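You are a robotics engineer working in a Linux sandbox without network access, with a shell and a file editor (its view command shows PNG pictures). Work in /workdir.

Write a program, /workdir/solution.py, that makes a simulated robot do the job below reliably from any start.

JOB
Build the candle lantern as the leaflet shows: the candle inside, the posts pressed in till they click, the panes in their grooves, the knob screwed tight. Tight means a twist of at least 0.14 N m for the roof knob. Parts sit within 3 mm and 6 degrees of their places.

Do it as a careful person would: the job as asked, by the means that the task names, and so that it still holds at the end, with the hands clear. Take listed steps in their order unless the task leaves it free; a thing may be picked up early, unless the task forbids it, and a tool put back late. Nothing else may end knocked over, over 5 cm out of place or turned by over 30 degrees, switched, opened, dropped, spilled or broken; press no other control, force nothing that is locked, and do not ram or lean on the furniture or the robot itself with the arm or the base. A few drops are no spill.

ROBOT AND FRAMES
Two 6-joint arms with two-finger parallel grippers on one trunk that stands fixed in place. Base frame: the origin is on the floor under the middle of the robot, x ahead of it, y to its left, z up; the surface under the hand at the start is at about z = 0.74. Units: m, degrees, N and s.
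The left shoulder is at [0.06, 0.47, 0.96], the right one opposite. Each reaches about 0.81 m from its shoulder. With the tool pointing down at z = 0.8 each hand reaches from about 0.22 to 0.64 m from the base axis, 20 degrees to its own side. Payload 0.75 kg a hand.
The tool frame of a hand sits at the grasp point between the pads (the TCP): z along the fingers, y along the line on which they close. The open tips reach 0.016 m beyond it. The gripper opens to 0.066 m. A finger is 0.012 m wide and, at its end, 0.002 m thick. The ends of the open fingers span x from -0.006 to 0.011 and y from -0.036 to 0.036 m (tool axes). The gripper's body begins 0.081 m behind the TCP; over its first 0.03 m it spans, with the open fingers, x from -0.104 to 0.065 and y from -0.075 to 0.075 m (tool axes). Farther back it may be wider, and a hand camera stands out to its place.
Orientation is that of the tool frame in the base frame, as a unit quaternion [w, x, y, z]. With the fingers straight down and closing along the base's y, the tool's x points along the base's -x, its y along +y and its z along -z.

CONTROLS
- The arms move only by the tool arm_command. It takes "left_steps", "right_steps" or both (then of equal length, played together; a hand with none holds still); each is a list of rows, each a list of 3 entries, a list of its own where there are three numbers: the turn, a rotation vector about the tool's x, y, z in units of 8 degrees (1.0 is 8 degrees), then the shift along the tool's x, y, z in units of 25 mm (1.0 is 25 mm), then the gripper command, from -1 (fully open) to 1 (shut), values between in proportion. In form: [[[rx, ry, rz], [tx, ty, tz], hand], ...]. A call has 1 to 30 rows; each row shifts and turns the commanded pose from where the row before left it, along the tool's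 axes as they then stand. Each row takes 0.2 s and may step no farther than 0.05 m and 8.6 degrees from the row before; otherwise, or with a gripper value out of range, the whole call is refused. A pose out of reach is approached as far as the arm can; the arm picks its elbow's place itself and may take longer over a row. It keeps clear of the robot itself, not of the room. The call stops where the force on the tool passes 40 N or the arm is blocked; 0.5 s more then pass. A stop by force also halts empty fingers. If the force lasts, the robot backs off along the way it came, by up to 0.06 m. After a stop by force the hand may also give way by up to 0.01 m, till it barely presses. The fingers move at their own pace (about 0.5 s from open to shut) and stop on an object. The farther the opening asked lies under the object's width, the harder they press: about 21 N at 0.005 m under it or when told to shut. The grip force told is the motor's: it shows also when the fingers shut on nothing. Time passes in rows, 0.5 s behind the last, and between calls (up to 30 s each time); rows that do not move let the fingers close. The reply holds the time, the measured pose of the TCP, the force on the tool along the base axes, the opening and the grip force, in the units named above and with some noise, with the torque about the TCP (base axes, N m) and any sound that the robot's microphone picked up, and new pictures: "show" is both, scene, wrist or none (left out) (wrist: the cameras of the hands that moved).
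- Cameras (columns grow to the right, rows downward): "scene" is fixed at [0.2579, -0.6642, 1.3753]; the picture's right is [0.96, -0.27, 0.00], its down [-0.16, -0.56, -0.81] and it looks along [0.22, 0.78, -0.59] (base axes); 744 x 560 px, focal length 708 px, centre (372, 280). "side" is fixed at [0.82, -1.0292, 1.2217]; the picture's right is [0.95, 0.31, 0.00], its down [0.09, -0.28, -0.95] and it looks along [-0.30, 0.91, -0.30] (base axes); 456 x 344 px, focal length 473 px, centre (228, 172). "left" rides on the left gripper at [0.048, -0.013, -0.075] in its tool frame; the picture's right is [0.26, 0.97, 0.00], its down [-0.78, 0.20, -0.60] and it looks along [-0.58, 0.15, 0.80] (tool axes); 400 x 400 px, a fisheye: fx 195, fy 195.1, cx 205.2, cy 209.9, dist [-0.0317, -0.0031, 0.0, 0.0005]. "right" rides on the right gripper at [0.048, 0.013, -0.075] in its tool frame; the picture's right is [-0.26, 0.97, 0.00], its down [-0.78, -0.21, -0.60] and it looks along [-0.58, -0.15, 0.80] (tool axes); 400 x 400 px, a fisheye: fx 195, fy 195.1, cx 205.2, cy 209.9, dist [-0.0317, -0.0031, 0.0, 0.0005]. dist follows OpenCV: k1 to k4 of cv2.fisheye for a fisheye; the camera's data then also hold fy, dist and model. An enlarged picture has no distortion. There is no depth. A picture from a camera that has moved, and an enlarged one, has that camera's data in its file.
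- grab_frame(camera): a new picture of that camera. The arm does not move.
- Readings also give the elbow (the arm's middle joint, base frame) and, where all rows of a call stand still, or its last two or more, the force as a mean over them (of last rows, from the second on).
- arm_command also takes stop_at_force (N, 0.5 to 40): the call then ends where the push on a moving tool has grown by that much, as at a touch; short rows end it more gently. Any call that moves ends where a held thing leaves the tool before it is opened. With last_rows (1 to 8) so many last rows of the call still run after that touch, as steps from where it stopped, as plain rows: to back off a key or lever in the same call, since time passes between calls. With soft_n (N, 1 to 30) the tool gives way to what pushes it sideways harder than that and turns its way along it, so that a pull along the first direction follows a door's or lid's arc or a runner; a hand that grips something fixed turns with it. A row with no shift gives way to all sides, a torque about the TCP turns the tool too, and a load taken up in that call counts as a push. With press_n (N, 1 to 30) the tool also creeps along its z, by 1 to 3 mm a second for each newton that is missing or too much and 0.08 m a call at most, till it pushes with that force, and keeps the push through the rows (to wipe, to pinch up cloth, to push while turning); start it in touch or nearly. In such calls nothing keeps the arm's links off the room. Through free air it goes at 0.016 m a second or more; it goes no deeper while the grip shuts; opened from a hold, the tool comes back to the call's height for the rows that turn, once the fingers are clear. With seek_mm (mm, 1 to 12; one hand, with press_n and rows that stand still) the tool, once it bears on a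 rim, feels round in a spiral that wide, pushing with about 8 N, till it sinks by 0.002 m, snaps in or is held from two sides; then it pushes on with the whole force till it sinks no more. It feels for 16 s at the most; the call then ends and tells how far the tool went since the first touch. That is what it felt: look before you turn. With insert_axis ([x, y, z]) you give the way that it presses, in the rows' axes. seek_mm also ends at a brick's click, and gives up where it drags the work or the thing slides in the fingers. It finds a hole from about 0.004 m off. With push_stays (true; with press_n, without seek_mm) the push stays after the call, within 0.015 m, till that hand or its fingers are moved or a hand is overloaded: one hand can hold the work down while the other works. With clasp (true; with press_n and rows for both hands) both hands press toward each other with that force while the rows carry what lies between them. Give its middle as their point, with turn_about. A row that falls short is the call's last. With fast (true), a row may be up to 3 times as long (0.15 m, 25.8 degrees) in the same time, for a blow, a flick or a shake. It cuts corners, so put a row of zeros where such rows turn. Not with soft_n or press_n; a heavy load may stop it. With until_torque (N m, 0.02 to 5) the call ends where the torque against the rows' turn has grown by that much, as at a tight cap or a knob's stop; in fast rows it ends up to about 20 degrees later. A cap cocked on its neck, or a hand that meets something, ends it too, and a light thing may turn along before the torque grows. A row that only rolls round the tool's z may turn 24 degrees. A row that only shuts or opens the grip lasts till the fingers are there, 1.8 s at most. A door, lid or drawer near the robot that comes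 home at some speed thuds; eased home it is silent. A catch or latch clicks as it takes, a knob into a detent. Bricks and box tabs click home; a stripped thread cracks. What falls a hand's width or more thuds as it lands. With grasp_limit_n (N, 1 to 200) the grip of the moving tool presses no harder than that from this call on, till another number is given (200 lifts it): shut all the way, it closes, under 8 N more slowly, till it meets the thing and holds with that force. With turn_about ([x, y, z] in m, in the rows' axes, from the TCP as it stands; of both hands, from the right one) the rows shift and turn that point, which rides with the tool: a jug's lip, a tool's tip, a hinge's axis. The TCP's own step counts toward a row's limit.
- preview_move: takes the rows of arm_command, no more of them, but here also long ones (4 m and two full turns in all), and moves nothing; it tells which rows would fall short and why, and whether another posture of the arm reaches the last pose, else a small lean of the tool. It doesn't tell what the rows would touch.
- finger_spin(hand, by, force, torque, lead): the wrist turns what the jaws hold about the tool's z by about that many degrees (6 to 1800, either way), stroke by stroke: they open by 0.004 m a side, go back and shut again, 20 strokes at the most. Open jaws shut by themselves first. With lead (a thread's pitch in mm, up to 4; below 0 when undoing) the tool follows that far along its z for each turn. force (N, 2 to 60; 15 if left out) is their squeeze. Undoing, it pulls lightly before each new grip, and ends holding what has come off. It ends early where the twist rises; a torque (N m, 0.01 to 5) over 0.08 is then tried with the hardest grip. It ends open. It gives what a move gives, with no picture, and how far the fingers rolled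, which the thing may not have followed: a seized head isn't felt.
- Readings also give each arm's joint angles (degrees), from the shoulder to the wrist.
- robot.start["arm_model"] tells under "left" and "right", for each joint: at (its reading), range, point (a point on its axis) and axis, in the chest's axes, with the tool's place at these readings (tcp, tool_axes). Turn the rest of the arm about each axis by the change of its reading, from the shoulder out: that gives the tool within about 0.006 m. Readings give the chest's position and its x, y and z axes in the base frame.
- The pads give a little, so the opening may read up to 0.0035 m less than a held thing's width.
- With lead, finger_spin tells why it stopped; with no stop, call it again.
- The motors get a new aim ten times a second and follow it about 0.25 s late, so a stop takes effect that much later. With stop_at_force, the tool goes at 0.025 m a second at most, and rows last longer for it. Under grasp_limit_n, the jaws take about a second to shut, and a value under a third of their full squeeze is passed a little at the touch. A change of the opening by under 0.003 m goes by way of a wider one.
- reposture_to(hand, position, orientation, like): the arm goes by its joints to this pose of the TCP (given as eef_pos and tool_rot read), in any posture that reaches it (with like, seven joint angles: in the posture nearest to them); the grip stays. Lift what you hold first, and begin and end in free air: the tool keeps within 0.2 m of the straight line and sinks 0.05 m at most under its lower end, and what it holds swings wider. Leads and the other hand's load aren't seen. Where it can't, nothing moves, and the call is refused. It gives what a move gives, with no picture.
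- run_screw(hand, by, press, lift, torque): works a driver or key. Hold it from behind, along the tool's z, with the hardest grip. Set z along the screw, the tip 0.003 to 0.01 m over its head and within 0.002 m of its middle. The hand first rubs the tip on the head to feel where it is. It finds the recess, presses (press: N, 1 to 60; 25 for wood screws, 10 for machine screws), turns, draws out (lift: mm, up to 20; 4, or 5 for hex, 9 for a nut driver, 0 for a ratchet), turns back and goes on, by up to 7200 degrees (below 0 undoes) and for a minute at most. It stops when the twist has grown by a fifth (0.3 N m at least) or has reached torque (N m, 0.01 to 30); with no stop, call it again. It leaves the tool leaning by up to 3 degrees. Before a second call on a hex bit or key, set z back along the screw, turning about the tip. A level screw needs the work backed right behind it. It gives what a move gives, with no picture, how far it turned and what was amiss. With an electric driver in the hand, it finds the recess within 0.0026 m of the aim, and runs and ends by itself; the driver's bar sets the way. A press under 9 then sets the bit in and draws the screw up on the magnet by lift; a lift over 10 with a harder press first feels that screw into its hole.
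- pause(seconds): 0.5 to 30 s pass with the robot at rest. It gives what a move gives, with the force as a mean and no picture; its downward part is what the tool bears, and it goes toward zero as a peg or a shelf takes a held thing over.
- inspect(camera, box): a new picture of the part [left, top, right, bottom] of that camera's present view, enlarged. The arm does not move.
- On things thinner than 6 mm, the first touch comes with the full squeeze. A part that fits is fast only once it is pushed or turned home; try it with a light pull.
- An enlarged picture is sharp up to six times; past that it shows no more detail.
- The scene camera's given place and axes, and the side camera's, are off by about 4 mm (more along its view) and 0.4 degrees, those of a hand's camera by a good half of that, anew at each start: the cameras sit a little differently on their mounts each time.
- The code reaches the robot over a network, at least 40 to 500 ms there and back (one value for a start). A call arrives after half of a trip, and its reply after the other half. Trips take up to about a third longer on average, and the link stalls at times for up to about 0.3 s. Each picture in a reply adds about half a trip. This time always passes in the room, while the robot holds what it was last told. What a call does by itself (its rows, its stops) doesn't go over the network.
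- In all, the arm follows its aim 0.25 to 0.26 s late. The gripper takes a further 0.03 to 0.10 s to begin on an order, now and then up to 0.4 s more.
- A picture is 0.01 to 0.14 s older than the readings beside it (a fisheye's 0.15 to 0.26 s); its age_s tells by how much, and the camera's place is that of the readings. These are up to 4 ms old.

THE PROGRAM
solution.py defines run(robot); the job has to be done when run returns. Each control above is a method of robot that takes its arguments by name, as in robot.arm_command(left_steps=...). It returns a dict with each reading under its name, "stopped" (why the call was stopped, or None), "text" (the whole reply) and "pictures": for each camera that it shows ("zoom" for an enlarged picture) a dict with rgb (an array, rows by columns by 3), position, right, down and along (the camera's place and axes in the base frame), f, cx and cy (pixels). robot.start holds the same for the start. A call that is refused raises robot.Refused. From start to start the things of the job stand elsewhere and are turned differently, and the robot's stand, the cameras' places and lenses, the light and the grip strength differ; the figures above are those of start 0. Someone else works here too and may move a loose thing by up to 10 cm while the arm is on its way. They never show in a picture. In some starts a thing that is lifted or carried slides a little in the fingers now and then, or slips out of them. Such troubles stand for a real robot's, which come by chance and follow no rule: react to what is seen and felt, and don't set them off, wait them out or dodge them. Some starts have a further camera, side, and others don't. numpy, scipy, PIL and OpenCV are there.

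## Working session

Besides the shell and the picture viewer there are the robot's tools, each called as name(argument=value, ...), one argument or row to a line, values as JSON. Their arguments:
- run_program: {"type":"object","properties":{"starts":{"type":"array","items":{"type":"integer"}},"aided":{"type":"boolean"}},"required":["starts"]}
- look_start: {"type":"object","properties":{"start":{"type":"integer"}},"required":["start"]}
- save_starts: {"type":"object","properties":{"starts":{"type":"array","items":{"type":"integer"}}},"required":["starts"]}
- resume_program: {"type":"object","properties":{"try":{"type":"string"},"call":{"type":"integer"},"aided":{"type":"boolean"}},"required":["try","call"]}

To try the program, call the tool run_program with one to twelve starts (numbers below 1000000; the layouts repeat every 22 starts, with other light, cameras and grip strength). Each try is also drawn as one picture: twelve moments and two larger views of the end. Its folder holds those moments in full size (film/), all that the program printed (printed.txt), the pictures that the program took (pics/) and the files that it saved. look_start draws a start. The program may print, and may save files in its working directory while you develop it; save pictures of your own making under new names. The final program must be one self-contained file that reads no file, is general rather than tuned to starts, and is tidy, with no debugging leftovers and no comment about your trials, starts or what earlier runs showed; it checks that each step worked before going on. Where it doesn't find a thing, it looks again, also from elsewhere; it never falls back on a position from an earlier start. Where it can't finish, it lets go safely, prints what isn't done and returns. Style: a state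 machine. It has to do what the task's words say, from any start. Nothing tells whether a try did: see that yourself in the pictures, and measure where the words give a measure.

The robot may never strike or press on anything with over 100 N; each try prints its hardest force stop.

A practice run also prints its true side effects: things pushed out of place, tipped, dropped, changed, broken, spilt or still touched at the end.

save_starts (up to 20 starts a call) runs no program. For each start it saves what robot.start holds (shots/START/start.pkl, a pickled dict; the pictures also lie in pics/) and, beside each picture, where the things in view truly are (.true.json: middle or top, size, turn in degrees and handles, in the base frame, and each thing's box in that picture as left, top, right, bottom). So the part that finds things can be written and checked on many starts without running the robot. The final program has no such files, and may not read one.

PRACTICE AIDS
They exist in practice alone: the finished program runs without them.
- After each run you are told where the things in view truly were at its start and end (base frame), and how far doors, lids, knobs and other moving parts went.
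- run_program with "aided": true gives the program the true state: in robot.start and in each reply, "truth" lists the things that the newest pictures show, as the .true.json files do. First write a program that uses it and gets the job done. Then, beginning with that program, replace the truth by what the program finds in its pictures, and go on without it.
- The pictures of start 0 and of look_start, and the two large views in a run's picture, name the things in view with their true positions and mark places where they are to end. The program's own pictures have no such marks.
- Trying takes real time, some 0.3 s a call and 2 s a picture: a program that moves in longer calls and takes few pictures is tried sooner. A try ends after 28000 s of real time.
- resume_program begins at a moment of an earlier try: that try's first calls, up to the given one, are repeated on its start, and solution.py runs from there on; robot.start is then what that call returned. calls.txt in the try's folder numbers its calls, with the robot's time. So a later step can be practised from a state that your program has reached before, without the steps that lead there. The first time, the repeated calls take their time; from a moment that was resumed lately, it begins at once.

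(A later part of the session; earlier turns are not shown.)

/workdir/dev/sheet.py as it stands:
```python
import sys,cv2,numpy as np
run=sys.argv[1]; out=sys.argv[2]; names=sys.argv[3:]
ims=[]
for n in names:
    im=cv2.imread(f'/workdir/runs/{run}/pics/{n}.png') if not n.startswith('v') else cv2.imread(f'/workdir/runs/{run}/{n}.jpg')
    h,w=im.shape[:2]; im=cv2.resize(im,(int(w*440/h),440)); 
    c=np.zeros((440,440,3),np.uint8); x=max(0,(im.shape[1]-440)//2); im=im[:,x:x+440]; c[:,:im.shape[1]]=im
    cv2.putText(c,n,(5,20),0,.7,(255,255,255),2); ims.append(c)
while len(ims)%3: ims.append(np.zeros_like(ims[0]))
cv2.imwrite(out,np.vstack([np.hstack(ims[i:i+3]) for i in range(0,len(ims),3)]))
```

```bash
cd /workdir; ls runs/048_start240/v0*.jpg | head -12 | tr '\n' ' '; python3 dev/sheet.py 048_start240 tmp/a.jpg 100_right v004 v005 v007 v008 v001; grep -n -A14 "state 57" runs/048_start240/log.txt | cut -c1-140
```

```text
runs/048_start240/v001.jpg runs/048_start240/v002.jpg runs/048_start240/v003.jpg runs/048_start240/v004.jpg runs/048_start240/v005.jpg runs/048_start240/v006.jpg runs/048_start240/v007.jpg runs/048_start240/v008.jpg runs/048_start240/v009.jpg runs/048_start240/v010.jpg 46:== state 57 recover t=219.0 cpu=131
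47-  review base 0.7 1753 [-0.12  0.1   0.03] [0.01 0.03 0.03]
48-  review frame 0.72 1412 [ 0.15  0.11 -0.15] [-0.   -0.03 -0.01]
49-  review roof 0.67 2105 [-0.02 -0.01 -0.18] [-0.01 -0.02 -0.01]
50-  review post rack 0.65 2589 [-0.02  0.08 -0.09] [-0.01 -0.04 -0.01]
51-  review pane rack 0.57 1619 [ 0.26 -0.02 -0.06] [-0.02 -0.04 -0.08]
52-  review candle 0.7 730 [0.12 0.07 0.31] [-0.   -0.   -5.64]
53-  review socket 0.64 615 [-0.1  -0.16 -0.06] [ 0.01  0.01 -5.65]
54-  review knob 0.59 821 [-0.01  0.1  -0.18] [-0.    0.   -0.01]
55-== state 77 decide t=265.7 cpu=132
56--- examine #77 t=265.7
57-  stance 0 (0.77, 21)
58-  stance 90 (1.25, 66)
59-  stance 61 (1.32, -144)
60-  stance 180 (0.46, 21)
```

View /workdir/tmp/a.jpg

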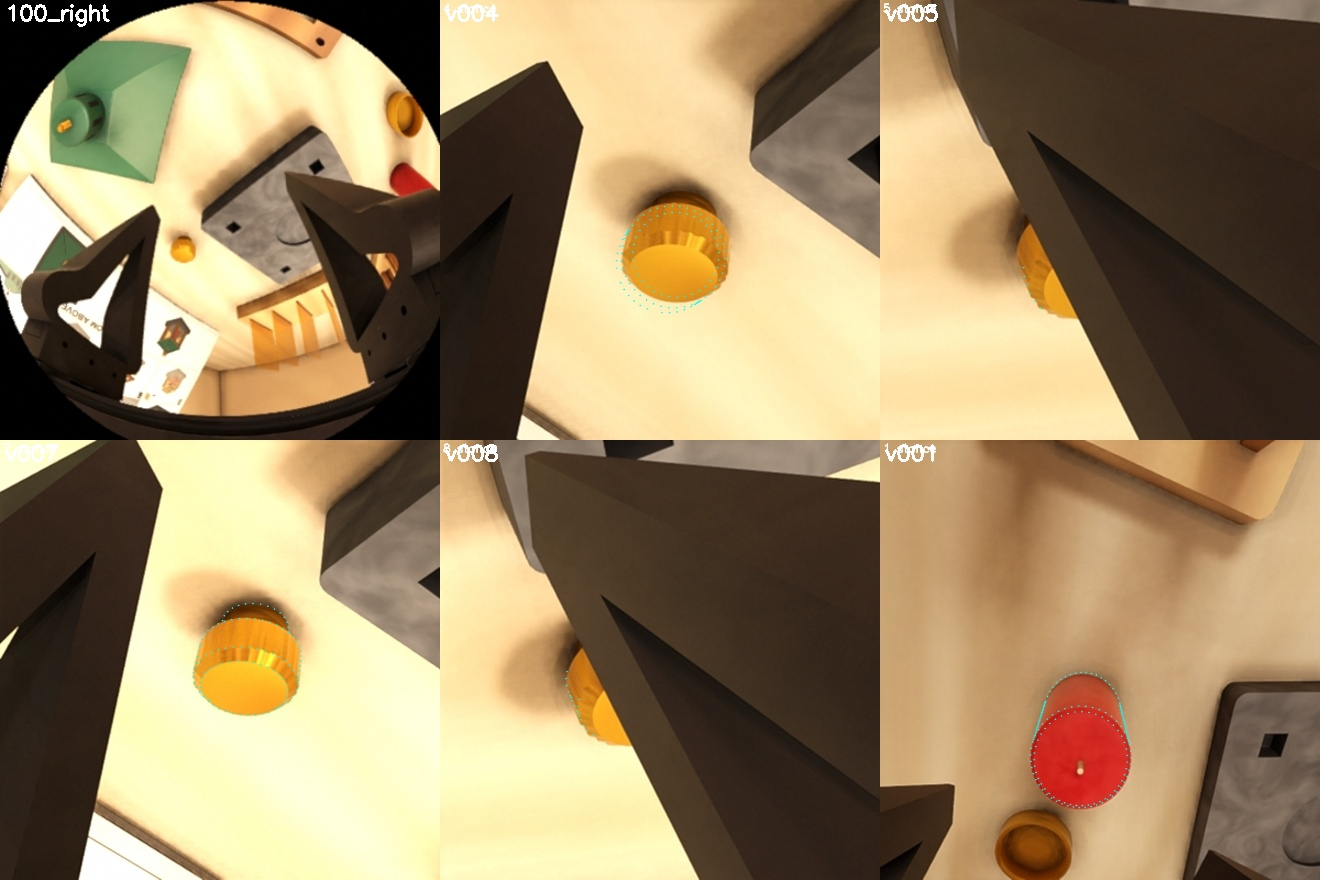

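```bash
cd /workdir; wc -l src/*.py; cat src/10_geometry.py src/40_arm.py
```

```text
   115 src/10_geometry.py
   307 src/20_shapes.py
   210 src/30_vision.py
   293 src/40_arm.py
   190 src/50_world.py
   146 src/55_find.py
   395 src/60_plan.py
   233 src/70_work.py
   510 src/90_machine.py
  2399 total
"""Builds the candle lantern: socket, candle, posts, panes, frame, roof and knob, in that order.

Things are found by fitting models of their edges to the pictures. A survey of the table also measures how far the
arms and cameras lie from their readings. The state machine (Builder) then takes one part after the other, checks
each by eye and by feel, and after any trouble looks again and decides anew.
"""

import copy
import itertools
import math

import cv2
import numpy as np
from scipy.spatial import ConvexHull, cKDTree
from scipy.spatial.transform import Rotation

MM = 0.001
DEG = math.pi / 180
UP = np.array([0.0, 0.0, 1.0])
TABLE = 0.74


# ---------------------------------------------------------------- geometry

def norm(v):
    return float(np.linalg.norm(v))


def unit(v):
    return np.asarray(v, float) / max(norm(v), 1e-12)


def wrap(angle, period=2 * math.pi):
    return (angle + period / 2) % period - period / 2


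def turn(vector):
    return cv2.Rodrigues(np.array(vector, float))[0]


def turn_vector(R):
    skew = np.array([R[2, 1] - R[1, 2], R[0, 2] - R[2, 0], R[1, 0] - R[0, 1]]) / 2
    cosine = (np.trace(R) - 1) / 2
    if cosine < -0.9:
        return Rotation.from_matrix(R).as_rotvec()
    return unit(skew) * math.atan2(norm(skew), cosine)


def rot_x(a):
    c, s = math.cos(a), math.sin(a)
    return np.array([[1.0, 0, 0], [0, c, -s], [0, s, c]])


def rot_y(a):
    c, s = math.cos(a), math.sin(a)
    return np.array([[c, 0, s], [0, 1.0, 0], [-s, 0, c]])


def rot_z(a):
    c, s = math.cos(a), math.sin(a)
    return np.array([[c, -s, 0], [s, c, 0], [0, 0, 1.0]])


def pose(p=(0, 0, 0), R=None):
    T = np.eye(4)
    T[:3, 3] = p
    if R is not None:
        T[:3, :3] = R
    return T


def upright(x, y, z, yaw=0.0):
    return pose((x, y, z), rot_z(yaw))


def inv(T):
    return pose(-T[:3, :3].T @ T[:3, 3], T[:3, :3].T)


def apply(T, points):
    return np.asarray(points) @ T[:3, :3].T + T[:3, 3]


def shifted(T, shift):
    return pose(T[:3, 3] + shift, T[:3, :3])


def lifted(T, height):
    return shifted(T, UP * height)


def nudged(T, step):
    """T shifted by step[:3] and turned by step[3:], both along its own axes."""
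    return T @ pose(step[:3], turn(step[3:]))


def gap(A, B):
    """The step that nudges A into B."""
    D = inv(A) @ B
    return np.r_[D[:3, 3], turn_vector(D[:3, :3])]


def adjoint(T):
    """Carries a small step along T's own axes over to the frame in which T is given."""
    A = np.kron(np.eye(2), T[:3, :3])
    A[:3, 3:] = np.cross(T[:3, 3], T[:3, :3].T).T
    return A


def yaw_of(T):
    return math.atan2(T[1, 0] - T[0, 1], T[0, 0] + T[1, 1])


def apart(A, B):
    return norm(A[:2, 3] - B[:2, 3])


# ---------------------------------------------------------------- the arms

UPPER_ARM, FOREARM, WRIST = 0.30594, 0.3, 0.1998
TOOL_AXES = np.array([[0, 0, 1.0], [0, 1, 0], [-1, 0, 0]])
JOINT_LOW = np.array([-150, -150, 16, -110, 14, -170]) * DEG
JOINT_HIGH = np.array([150, -9.2, 150, 110, 122, 170]) * DEG
STIFFNESS = np.array([4.0, 5.0, 4.5, 2.0, 2.8, 1.0]) / DEG
FULL_OPENING = 0.066


class Trouble(Exception):
    """A step did not go as planned; the state machine looks again and decides anew."""


def forward(q):
    """The tool's pose from the shoulder."""
    upper = rot_z(q[0]) @ rot_y(q[1])
    lower = upper @ rot_y(q[2])
    hand = lower @ rot_x(q[3]) @ rot_y(q[4]) @ rot_x(q[5])
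    return pose(UPPER_ARM * upper[:, 0] + FOREARM * lower[:, 0] + WRIST * hand[:, 0], hand @ TOOL_AXES)


def backward(T):
    """The elbow-up joint angles for a tool pose from the shoulder; the elbow is straight where it is too far."""
    x, y, z = T[:3, 3] - WRIST * T[:3, 2]
    bend = (x * x + y * y + z * z - UPPER_ARM ** 2 - FOREARM ** 2) / (2 * UPPER_ARM * FOREARM)
    elbow = math.acos(min(1.0, max(-1.0, bend)))
    swing = math.atan2(y, x)
    crook = math.atan2(FOREARM * math.sin(elbow), UPPER_ARM + FOREARM * math.cos(elbow))
    lift = -math.atan2(z, math.hypot(x, y)) - crook
    M = (rot_z(swing) @ rot_y(lift + elbow)).T @ T[:3, :3] @ TOOL_AXES.T
    return np.array([swing, lift, elbow, math.atan2(M[1, 0], -M[2, 0]), math.acos(min(1.0, max(-1.0, M[0, 0]))),
                     math.atan2(M[0, 1], M[0, 2])])


def pointing(heading, pitch=0.0):
    """The tool's axes with the fingers down, leaning by pitch toward heading and closing across it."""
    return rot_z(heading) @ rot_y(-pitch) @ np.diag([-1.0, 1, -1])


def levers(q):
    """How the tool shifts and turns along its own axes for a turn of each joint."""
    here = forward(q)
    return np.stack([gap(here, forward(q + d)) for d in np.eye(6) * 1e-6], axis=1) / 1e-6


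class Friction:
    """Learns where the joints come to rest: at their aim plus sag, short of it by drag in the way they came."""

    REVERSAL = np.array([0.08, 0.1, 0.15, 0.12, 0.15, 0.12]) * DEG
    DRIFT = np.r_[0.2, 0.4, 0.4, 0.4, 0.4, 0.4, 0.02, 0.08, 0.04, 0.02, 0.02, 0.02] * DEG
    SCATTER = np.r_[[0.5 * MM] * 3, [0.17 * DEG] * 3]

    def __init__(self):
        self.sag = np.array([0, 0.65, 0, 0, 0, 0]) * DEG
        self.drag = np.array([0.14, 0.78, 0.36, 0.2, 0.25, 0.15]) * DEG
        self.doubt = np.diag((2 * self.DRIFT) ** 2)

    def forget(self, share):
        self.doubt += np.diag(self.DRIFT ** 2) * min(share, 1.0)

    def learn(self, q, miss, ways):
        back = np.linalg.inv(levers(q))
        noise = back @ np.diag(self.SCATTER ** 2) @ back.T + np.diag((0.4 * self.REVERSAL) ** 2)
        H = np.hstack([np.eye(6), -np.diag(ways)])
        gain = self.doubt @ H.T @ np.linalg.inv(H @ self.doubt @ H.T + noise)
        step = gain @ miss
        self.sag = self.sag + step[:6]
        self.drag = np.clip(self.drag + step[6:], 0, 2 * DEG)
        self.doubt = self.doubt - gain @ H @ self.doubt


class Arm:
    """Moves one arm in true poses. Its flaws are the offsets of its joints, its root and its camera."""

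    spread = np.r_[[3 * DEG] * 6, [3 * MM] * 3, [0.2 * DEG] * 3, [2.5 * MM] * 3, [0.3 * DEG] * 3]
    jitter = np.r_[[0.25 * MM] * 3, [0.07 * DEG] * 3]

    def __init__(self, robot, name):
        self.robot, self.name = robot, name
        self.side = 1 if name == "left" else -1
        self.shoulder = pose((0.06, 0.47 * self.side, 0.96))
        self.flaws = np.zeros(len(self.spread))
        self.held, self.holds = None, []
        self.asked = FULL_OPENING
        self.snaps, self.adrift = 0, False
        self._read(robot.start)
        self.mount = inv(self.shoulder @ forward(self.q)) @ View(robot.start["pictures"][name]).T
        self.friction = Friction()
        self.aim = self.shoulder @ forward(self.q - self.friction.sag)

    def _read(self, reply):
        w, x, y, z = reply[self.name + "_tool_rot"]
        read = pose(reply[self.name + "_eef_pos"], Rotation.from_quat([x, y, z, w]).as_matrix())
        self.q = backward(inv(self.shoulder) @ read)
        self.opening = reply[self.name + "_gripper_width"]
        self.force = np.array(reply[self.name + "_contact_force"])  #D
        self.twist = float(np.dot(reply[self.name + "_torque"], -self.tool[:3, 2]))
        self.snaps += "snap" in reply.get("text", "")

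    def tool_at(self, q, flaws=None):
        flaws = self.flaws if flaws is None else flaws
        return nudged(self.shoulder, flaws[6:12]) @ forward(q + flaws[:6])

    def camera_at(self, q, flaws=None):
        flaws = self.flaws if flaws is None else flaws
        return nudged(self.tool_at(q, flaws) @ self.mount, flaws[12:])

    @property
    def tool(self):
        return self.tool_at(self.q)

    def joints(self, T):
        return backward(inv(nudged(self.shoulder, self.flaws[6:12])) @ T) - self.flaws[:6]

    def slack(self, T):
        """How far the joint nearest to its limit is from it, in radians; below zero out of reach."""
        q = self.joints(T)
        return float(min((q - JOINT_LOW).min(), (JOINT_HIGH - q).min()))

    def heading_to(self, point):
        return math.atan2(point[1] - self.shoulder[1, 3], point[0] - self.shoulder[0, 3])

    # -- commands

    def _row(self, step):
        grip = float(np.clip(1 - 2 * self.asked / FULL_OPENING, -1, 1))
        return [(step[3:] / (8 * DEG)).tolist(), (step[:3] / (25 * MM)).tolist(), grip]

    def _send(self, rows, options):
        """Plays the rows. True if they ended early at the torque that the options ask for."""
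        size = math.ceil(len(rows) / math.ceil(len(rows) / 30))
        for first in range(0, len(rows), size):
            try:
                reply = self.robot.arm_command(**{self.name + "_steps": rows[first:first + size]}, **options)
            except self.robot.Refused as refusal:
                self.aim = self.shoulder @ forward(self.q)
                raise Trouble(f"the {self.name} arm refused: {refusal}") from refusal
            self._read(reply)
            self.adrift |= "out of reach" in reply["text"]
            if reply["stopped"]:
                self.aim, self.adrift = self.shoulder @ forward(self.q), False
                if "until_torque" in options and "torque" in reply["stopped"]:
                    return True
                raise Trouble(f"the {self.name} arm {reply['stopped']}")
        return False

    def _aim_at(self, path, options):
        """Aims at the joint angles of the path, one row for each, more where a step is too long."""
        rows = []
        for q in path:
            goal = self.shoulder @ forward(q - self.friction.sag)
            step = gap(self.aim, goal)
            for left in range(max(1, math.ceil(max(norm(step[:3]) / 0.048, norm(step[3:]) / (8.3 * DEG)))), 0, -1):
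                step = gap(self.aim, goal) / left
                rows.append(self._row(step))
                self.aim = nudged(self.aim, step)
        self._send(rows, options)

    def _bend(self, q, force):
        """How much farther the soft joints must aim for the tool to push with that force."""
        return levers(q)[:3].T @ self.tool_at(q)[:3, :3].T @ force / STIFFNESS

    def follow(self, path, free=True, push=None, pull=None, **options):
        """Follows a path of joint angles, each aimed at beyond its friction.

        In free air the miss at its end teaches the friction, or else where the aim lies, if a row has fallen short.
        push is a force that builds up at the end of the path; pull is one that is kept up all the way.
        """
        friction, ways, aims = self.friction, np.zeros(6), []
        for before, q in zip([self.q] + path, path):
            ways = np.clip(ways + (q - before) / friction.REVERSAL, -1, 1)
            aims.append(q + friction.drag * ways)
        friction.forget(0.004 + np.abs(path[-1] - self.q).max() / (40 * DEG))
        if pull is not None:
            aims = [aim + self._bend(path[-1], pull) for aim in aims + aims[-1:]]
        elif push is not None:
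            count = 2 + int(norm(push) / 2)
            aims += [aims[-1] + self._bend(path[-1], push) * min(1.0, k / count) for k in range(1, count + 3)]
        else:
            aims += aims[-1:] * 2 + path[-1:]
        self._aim_at(aims, options)
        if free and self.adrift:
            self.aim, self.adrift = self.shoulder @ forward(self.q - friction.sag), False
            friction.forget(1.0)
        elif free:
            friction.learn(self.q, self.q - path[-1], ways)

    def haul(self, way, press):
        """Drags what the fingers pinch along tool poses, pulling the harder the more it lags. Gives the last lag.

        Far behind, it waits for the thing and bears down on it less; where the fingers climb, it bears down more.
        """
        pull, way, waits = np.zeros(3), list(way), 0
        while way and waits < 5:
            self.follow(self.line(self.tool, way[0], 0.02), free=False, pull=pull - press * UP)
            miss = way[0][:3, 3] - self.tool[:3, 3]
            lag, climb = norm(miss[:2]), max(0.0, -miss[2] - 0.5 * MM)
            print("    haul", len(way), (miss * 1000).round(1), pull.round(1), round(press, 1), self.force, round(self.opening * 1000, 1))  #D
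            press = float(np.clip(press + 2000 * climb - 2 * (lag > 0.02 and not climb), 0, 12))
            pull = pull + 280 * miss * (1, 1, 0)
            pull *= min(1.0, 22 / max(norm(pull), 1e-9))
            way, waits = (way, waits + 1) if lag > (0.024 if len(way) > 1 else 0.0045) else (way[1:], 0)
        return lag

    def roll(self, angle, step, rests=0, **options):
        """Turns the last joint alone. True if a torque that the options ask for has ended the turn."""
        count = max(1, math.ceil(abs(angle) / step))
        self.aim = self.aim @ pose(R=rot_z(angle))
        rows = [self._row(np.r_[np.zeros(5), angle / count])] * count + [self._row(np.zeros(6))] * rests
        return self._send(rows, options)

    def relax(self):
        """Stops pushing."""
        self._aim_at([self.q] * 2, {})

    def grip(self, opening, **options):
        self.asked = min(opening, FULL_OPENING)
        self._send([self._row(np.zeros(6))] * 3, options)

    def line(self, start, end, pace):
        """Joint angles along a straight line, so many metres to the row."""
        step = gap(start, end)
        count = max(1, math.ceil(max(norm(step[:3]) / pace, norm(step[3:]) / (4 * pace))))
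        return [self.joints(nudged(start, step * k / count)) for k in range(1, count + 1)]

    def glide(self, T, pace=0.01, **how):
        self.follow(self.line(self.tool, T, pace), **how)

    def settle(self, T, within, height, point=(0, 0, 0), tries=6):
        """Comes to rest at T in free air, with that point of the tool's frame so near to its place."""
        for attempt in range(tries + 1):
            miss = apply(T, point) - apply(self.tool, point)
            if attempt >= 2: print("    settle", attempt, (miss * 1000).round(1), (self.q / DEG).round(), (self.friction.sag / DEG).round(2), self.force)  #D
            if (norm(miss[:2]) < within and abs(miss[2]) < height and norm(gap(self.tool, T)[3:]) < 0.8 * DEG
                    or attempt == tries or attempt >= 3 and norm(miss) > 7 * MM):
                return miss
            self.glide(T, 0.008)

    # -- pictures

    def hand_solids(self, T, opening):
        fingers = [(FINGERS[side], T @ pose((0, side * opening / 2, 0))) for side in (-1, 1)]
        return fingers + [(PALM, T), (LENSES[self.side], T)]

    def solids(self, q):
        """The upper arm, the forearm and the hand at those joint angles."""
        upper = self.shoulder @ pose(R=rot_z(q[0]) @ rot_y(q[1]))
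        return [(LINK, upper), (LINK, upper @ pose((UPPER_ARM, 0, 0), rot_y(q[2]))),
                *self.hand_solids(self.tool_at(q), self.opening)]

    def _placed(self, data):
        view = View(data)
        view.owner, view.q = self, backward(inv(self.shoulder) @ view.T @ inv(self.mount))
        view.T = self.camera_at(view.q)
        view.blockers = self.hand_solids(self.tool_at(view.q), self.opening)[:3]
        return view

    def look(self):
        return self._placed(self.robot.grab_frame(camera=self.name)["pictures"][self.name])

    def zoom(self, view, points):
        """An enlarged picture round those points of the view."""
        return self._placed(self.robot.inspect(camera=self.name, box=view.box(points))["pictures"]["zoom"])


class Watcher:
    """A camera that is fixed in the room. Its flaws are the error of its given pose."""

    spread = np.r_[4 * MM, 4 * MM, 8 * MM, [0.4 * DEG] * 3]
    jitter = np.r_[[0.05 * MM] * 3, [0.005 * DEG] * 3]

    def __init__(self, robot, name, arms):
        self.robot, self.name, self.arms = robot, name, arms
        self.flaws = np.zeros(6)

    def camera_at(self, given, flaws=None):
        return nudged(given, self.flaws if flaws is None else flaws)

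    def _placed(self, data):
        view = View(data)
        view.owner, view.q = self, view.T
        view.T = self.camera_at(view.q)
        view.blockers = [body for arm in self.arms for body in arm.solids(arm.q)]
        return view

    def look(self):
        return self._placed(self.robot.grab_frame(camera=self.name)["pictures"][self.name])

    def zoom(self, view, points):
        return self._placed(self.robot.inspect(camera=self.name, box=view.box(points))["pictures"]["zoom"])
```

```bash
cd /workdir; cat src/50_world.py src/55_find.py
```

```text
# ---------------------------------------------------------------- what is known of the table

LOOSE_KINDS = ("base", "frame", "roof", "post rack", "pane rack", "candle", "socket", "knob")
LEFT_WALL = 0.61
LEAFLET_FOOT = 0.725
LEAFLET_LEAN = 30 * DEG


class Thing:
    """A part or a rack. It rides with its parent, a thing or an arm, if it has one."""

    def __init__(self, kind, parent=None, at=(0, 0, 0)):
        self.kind, self.shape = kind, SHAPES[kind]
        self.parent, self.local = parent, pose(np.array(at) * MM)
        self.home, self.lost, self.nests = None, parent is None, ()
        self.hauled, self.failures, self.unsure = 0, [], False

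    def put(self, T, parent=None):
        self.parent, self.lost = parent, False
        self.local = inv(self._frame()) @ T

    def lose(self, *nests):
        """It has to be looked for, on the table and in these nests: each a holder, or None, and a pose in it."""
        self.put(self.T)
        self.lost, self.nests = True, nests

    def _frame(self):
        if self.parent is None:
            return np.eye(4)
        return self.parent.tool if isinstance(self.parent, Arm) else self.parent.T

    @property
    def T(self):
        return self._frame() @ self.local

    @property
    def root(self):
        return self.parent.root if isinstance(self.parent, Thing) else self


class World:
    """The kit, the large things first, and the table's near edge. A thing counts as lost until it is seen."""

    def __init__(self):
        self.kit = [Thing(kind) for kind in LOOSE_KINDS]
        post_rack, pane_rack = self.one("post rack"), self.one("pane rack")
        self.kit += [Thing("post", post_rack, (sx * RACK_SPAN, sy * RACK_SPAN, RACK_TOP)) for sx, sy in CORNERS]
        self.kit += [Thing("pane", pane_rack, (0, y, SLOT_FLOOR)) for y in SLOTS]
        self.edge = None

    @property
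    def things(self):
        return [thing for thing in self.kit if not thing.root.lost]

    def lost(self):
        return [thing for thing in self.kit if thing.lost]

    def all(self, kind):
        return [thing for thing in self.things if thing.kind == kind]

    def one(self, kind):
        return next(thing for thing in self.kit if thing.kind == kind)

    def roots(self):
        return [thing for thing in self.things if thing.parent is None]

    def children(self, parent):
        return [thing for thing in self.kit if thing.parent is parent]

    def members(self, root):
        return [thing for thing in self.kit if thing.root is root]

    def solids(self, without=()):
        return [(thing.shape, thing.T) for thing in self.things if thing not in without]

    def group(self, root, without=None, panes=False):
        """The shapes that ride rigidly with a thing, and everything else. Panes rattle, so they are mostly left out."""
        members = [thing for thing in self.members(root)
                   if thing is root or (panes or thing.kind != "pane") and thing is not without]
        back = inv(root.T)
        return [(thing.shape, back @ thing.T) for thing in members], self.solids(members)


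def place_of(T):
    return np.array([T[0, 3], T[1, 3], yaw_of(T)])


def on_table(place):
    return upright(place[0], place[1], TABLE, place[2])


def box_distances(places, shape, points):
    """How far each of the points lies from the shape's outer box at each place (x, y, yaw)."""
    x, y = (points[:, k] - places[..., k, None] for k in (0, 1))
    c, s = np.cos(places[..., 2, None]), np.sin(places[..., 2, None])
    hx, hy, _ = shape.corners.max(0)
    return np.hypot(np.maximum(np.abs(c * x + s * y) - hx, 0), np.maximum(np.abs(c * y - s * x) - hy, 0))


def clearance(bodies, obstacles):
    """The least distance between two lists of placed shapes, up to 5 cm."""
    least = 0.05
    for shape, T in bodies:
        for other, where in obstacles:
            if norm(apply(T, shape.middle) - apply(where, other.middle)) < shape.radius + other.radius + least:
                relative = inv(T) @ where
                least = min(least, shape.distance(apply(relative, np.vstack([other.points[::2], other.corners]))),
                            other.distance(apply(inv(relative), np.vstack([shape.points[::2], shape.corners]))))
    return least


def room_clearance(bodies):
    """The least distance of placed shapes from the leaflet's stand, the wall, the table or the robot's own plate."""
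    points = np.vstack([apply(T, shape.corners) for shape, T in bodies])
    heights = points[:, 2] - TABLE
    stand = (LEAFLET_FOOT - points[:, 0]) * math.cos(LEAFLET_LEAN) + heights * math.sin(LEAFLET_LEAN)
    plate = clearance(bodies, [(PLATE, np.eye(4))]) - 0.008
    return min(stand.min(), LEFT_WALL - points[:, 1].max(), heights.min(), plate)


def aim_view(view, world):
    """Turns a hand camera's pose till the things' outlines lie roughly on the picture."""
    group = [(thing.shape, inv(view.T) @ thing.T) for thing in world.things if thing.kind != "pane"]
    span = np.arange(-8, 8.1, 0.7) * DEG
    turns = np.array([(x, y, z) for x in span for y in span for z in np.arange(-6, 6.1, 2) * DEG])
    poses = np.repeat(view.T[None], len(turns), axis=0)
    poses[:, :3, :3] = view.T[:3, :3] @ Rotation.from_rotvec(turns).as_matrix()
    start = poses[Outline(view, group, view.T).scores(poses, 2).argmax()]
    fit = refine([view], group, start, np.r_[[10 * MM] * 3, [3 * DEG] * 3], reaches=(6, 6, 4, 3))
    view.T = view.T @ inv(fit.T) @ view.T
    return fit


def flaw_effects(view):
    """How the view's camera shifts and turns along its own axes with each of its owner's flaws."""
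    owner = view.owner
    return np.stack([gap(owner.camera_at(view.q), owner.camera_at(view.q, owner.flaws + d))
                     for d in np.eye(len(owner.spread)) * 1e-6], axis=1) / 1e-6


def calibrate(views, world, reaches=(5, 4, 3, 2, 2)):
    """Fits the cameras' flaws and the places of the things on the table to all views at once.

    Returns for each thing the share of its outline that lies on edges, view by view.
    """
    owners = list(dict.fromkeys(view.owner for view in views))
    roots = world.roots()
    spreads = ([owner.spread for owner in owners] + [view.owner.jitter for view in views]
               + [np.array([0.05, 0.05, 0.5])] * len(roots))
    ends = np.cumsum([len(spread) for spread in spreads])
    place = {key: np.arange(end - len(spread), end) for key, spread, end in zip(owners + views + roots, spreads, ends)}
    stiffness = 1 / np.concatenate(spreads) ** 2
    level = np.eye(6)[:, [0, 1, 5]]
    softness = np.diag(np.r_[[0.2 * MM] * 3, [0.2 * DEG] * 3] ** 2)
    jitters = {view: gap(view.owner.camera_at(view.q), view.T) for view in views}
    supports = {}
    for reach in reaches:
        found = []
        for view in views:
            for root in roots:
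                group, others = world.group(root)
                outline = Outline(view, group, root.T, others)
                if len(outline) >= 20:
                    found.append((view, root, Evidence(outline, reach)))
        effects = {view: flaw_effects(view) for view in views}
        for width in WIDTHS * reach:
            H = np.diag(stiffness)
            b = -stiffness * np.concatenate([owner.flaws for owner in owners] + [jitters[view] for view in views]
                                            + [np.zeros(3 * len(roots))])
            supports = {root: [] for root in roots}
            for view, root, evidence in found:
                information, pull, hits = evidence.weigh(root.T, width)
                supports[root].append(hits / evidence.weights.sum())
                soften = np.linalg.inv(np.eye(6) + information @ softness) * min(1.0, supports[root][-1] / 0.7) ** 4
                seen = -adjoint(inv(root.T) @ view.T)
                J = np.hstack([seen @ effects[view], seen, level])
                index = np.r_[place[view.owner], place[view], place[root]]
                H[np.ix_(index, index)] += J.T @ soften @ information @ J
                b[index] += J.T @ soften @ pull
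            step = np.linalg.solve(H, b)
            for owner in owners:
                owner.flaws = owner.flaws + step[place[owner]]
            for view in views:
                jitters[view] = jitters[view] + step[place[view]]
                view.T = nudged(view.owner.camera_at(view.q), jitters[view])
            for root in roots:
                root.put(nudged(root.T, level @ step[place[root]]))
    return supports


# ---------------------------------------------------------------- finding things

ON_TABLE = np.r_[0.01, 0.01, 0.3 * MM, 0.1 * DEG, 0.1 * DEG, 6 * DEG]
ASKEW = np.r_[5 * MM, 5 * MM, 5 * MM, 8 * DEG, 8 * DEG, 6 * DEG]
FOLDS = {"base": 4, "frame": 4, "roof": 4, "post rack": 4, "pane rack": 2}
PRESENT, FOUND = 0.36, 0.45
TILE = 0.075
TILES = [(x, y) for x in np.arange(0.27, 0.74, TILE) for y in np.arange(-0.31, 0.40, TILE)]


def alone(thing):
    return [(thing.shape, np.eye(4))]


def sits(fit, T):
    """Whether the fit shows a part resting level at T."""
    off = gap(T, fit.T)
    return fit.match > PRESENT and max(norm(off[:2]), abs(off[2])) < 4.5 * MM and norm(off[3:5]) < 3.5 * DEG


def seek(views, world, thing, T):
    """The fit of a part that rests at T, or else stands near it, perhaps high or askew."""
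    group, others = alone(thing), world.solids([thing])
    fit = refine(views, group, T, ASKEW, others)
    print("  seek", thing.kind, round(fit.match, 2), fit.count, fmt(gap(T, fit.T)))  #D
    if sits(fit, T):
        return Fit(T, fit.count, fit.support, fit.match)
    starts = [sweep(views, group, lifted(T, lift), 0.012, 0.0015, others=others)[0] for lift in (0.0, 0.005)]
    return max([fit] + [refine(views, group, start, ASKEW, others) for start in starts], key=lambda fit: fit.match)


def find(scanned, views, world, thing):
    """Looks for a lost thing on the table and in its nests, and puts it where it shows best."""
    may_lie, options = thing.kind in TOPPLED and thing.home is not None, []
    if thing.kind not in ("post", "pane"):
        for shape in [SHAPES[thing.kind]] + (TOPPLED[thing.kind][:1] if may_lie else []):
            thing.shape = shape
            options.append((search(scanned, views, world, thing), shape, None, PRESENT if may_lie else FOUND))
    thing.shape = SHAPES[thing.kind]
    for holder, local in thing.nests:
        if holder is None or not holder.root.lost:
            fit = seek(views, world, thing, holder.T @ local if holder else local)
            options.append((fit, thing.shape, holder, PRESENT))
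    print("  find", thing.kind, [(round(float(fit.match), 2), holder and holder.kind) for fit, _, holder, _ in options])  #D
    options = [(fit, shape, holder) for fit, shape, holder, least in options if fit.match > least]
    if options:
        fit, thing.shape, holder = max(options, key=lambda option: option[0].match)
        thing.unsure = may_lie and holder is None
        if thing.home is None or apart(fit.T, thing.T) > 0.03:
            thing.home = fit.T
        thing.put(fit.T if holder else on_table(place_of(fit.T)), holder)


def wick_score(view, shape, T):
    """How clearly the view shows a wick on a lying candle's top; middling as far as that is hidden."""
    wick, body = [(WICK, shape.stance)], [(shape, T)]
    share = len(Outline(view, wick, T, body)) / max(1, len(Outline(view, wick, T)))
    print("  wick", round(share, 2), round(sweep([view], wick, T, 0.002, 0.0003, others=body, blur=1)[1], 2))  #D
    return share * sweep([view], wick, T, 0.002, 0.0003, others=body, blur=1)[1] + (1 - share) * 0.25


def find_stance(views, world, thing):
    """Finds out from close views whether a round part stands or lies, and which way."""
    others, options = world.solids([thing]), []
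    for shape in [SHAPES[thing.kind], *TOPPLED[thing.kind]]:
        group = [(shape, np.eye(4))]
        for yaw in np.arange(0, 360, 15) * DEG if 0 < shape.tilt < 3 else [0.0]:
            starts = [sweep([view], group, thing.T, 0.016, 0.001, [yaw], others, 2.5)[0] for view in views]
            fits = [refine([view], group, start, ON_TABLE, others) for view, start in zip(views, starts)]
            score = np.mean([fit.support + fit.match for fit in fits])
            options.append((score, shape, max(fits, key=lambda fit: fit.support)))
        print("  stance", round(shape.tilt / DEG), max((round(float(s), 2), round(yaw_of(f.T) / DEG)) for s, o, f in options if o is shape))  #D
    score, shape, fit = max(options, key=lambda option: option[0])
    if score < 0.9:
        thing.lose()
        raise Trouble(f"the {thing.kind} cannot be made out on the table")
    thing.shape, thing.unsure = shape, False
    ways = [on_table(place_of(fit.T) + (0, 0, half)) for half in (0, math.pi)]
    lying_candle = thing.kind == "candle" and shape.tilt
    thing.put(max(ways, key=lambda T: sum(wick_score(view, shape, T) for view in views)) if lying_candle else ways[0])


def fair_share(group):
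    """How many points of a group's outline must be in view for a match to be trusted."""
    return 0.3 * sum(len(shape.points) for shape, _ in group)


def candidates(views, world, thing):
    """For each tile of the table, the free place where the thing matches the pictures best; the best first."""
    group, _ = world.group(thing, panes=True)
    if thing.kind in FOLDS:
        step, blur, yaws = 0.005, 2.5, np.arange(0, 360 / FOLDS[thing.kind], 9) * DEG
    else:
        step, blur, yaws = 0.003, 1.5, np.arange(0, 360, 24) * DEG if thing.shape.tilt else [0.0]
    span = np.arange(step / 2, TILE, step) - TILE / 2
    found, berth = [], thing.shape.corners.max(0)[:2].min() - 0.012
    for tile in TILES:
        spots = np.array([(x, y) for x in span for y in span]) + tile
        for other in world.roots():
            spots = spots[box_distances(place_of(other.T), other.shape, spots) > berth]
        best = (0.0, None)
        for yaw in yaws if len(spots) else ():
            T = on_table((*tile, yaw))
            poses = np.repeat(T[None], len(spots), axis=0)
            poses[:, :2, 3] = spots
            scores = mean_scores([Outline(view, group, T) for view in views], poses, blur, fair_share(group))
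            best = max(best, (scores.max(), poses[scores.argmax()]), key=lambda entry: entry[0])
        found += [best] if best[0] > 0 else []
    return [T for _, T in sorted(found, key=lambda entry: -entry[0])]


def search(scanned, views, world, thing):
    """The best fit in all the views of those places for a lost thing that the scanned views suggest.

    Edges on the rim of a known thing do not count, and a place near where it was last seen counts for more.
    """
    group, others = world.group(thing, panes=True)
    yaws = np.arange(-4, 5, 4) * DEG if thing.kind in FOLDS or thing.shape.tilt else [0.0]
    fits = []
    for T in candidates(scanned, world, thing)[:12]:
        T, _ = sweep(scanned, group, T, 0.006, 0.0015, yaws)
        fit = refine(views, group, T, ON_TABLE, others, reaches=(3, 2))
        outlines = [Outline(view, group, fit.T, others, 4 * MM) for view in views]
        least = max(fair_share(group), 0.4 * sum(len(Outline(view, group, fit.T)) for view in views))
        if clearance([(thing.shape, fit.T)], others) > -3 * MM:
            near = thing.home is not None and apart(fit.T, thing.T) < 0.13
            fits.append(Fit(fit.T, fit.count, fit.support, mean_scores(outlines, [fit.T], 1, least)[0] + 0.06 * near))
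    fits.sort(key=lambda fit: -fit.match)  #D
    if fits: print("  search", thing.kind, "%.2f/%.2f" % (fits[0].match, max([0] + [f.match for f in fits if apart(f.T, fits[0].T) > 0.015])), show(fits[0].T))  #D
    return max(fits, key=lambda fit: fit.match, default=Fit(thing.T))


def near_edge(views, world):
    """The x of the table's near edge."""
    line = Shape()
    line.line((0, -250, 0), (0, 350, 0))
    xs = np.arange(0.17, min(thing.T[0, 3] for thing in world.roots()), 0.001)
    scores = []
    for part in np.array_split(xs, 8):
        poses = [on_table((x, 0, 0)) for x in part]
        outlines = [Outline(view, [(line, np.eye(4))], poses[len(poses) // 2], world.solids()) for view in views]
        scores += list(mean_scores(outlines, poses, 1))
    print("  edge", xs[np.argmax(scores)].round(3), np.round(np.max(scores), 2), np.round(np.max(np.array(scores)[np.abs(xs - xs[np.argmax(scores)]) > 0.008]), 2))  #D
    return float(xs[np.argmax(scores)])
```

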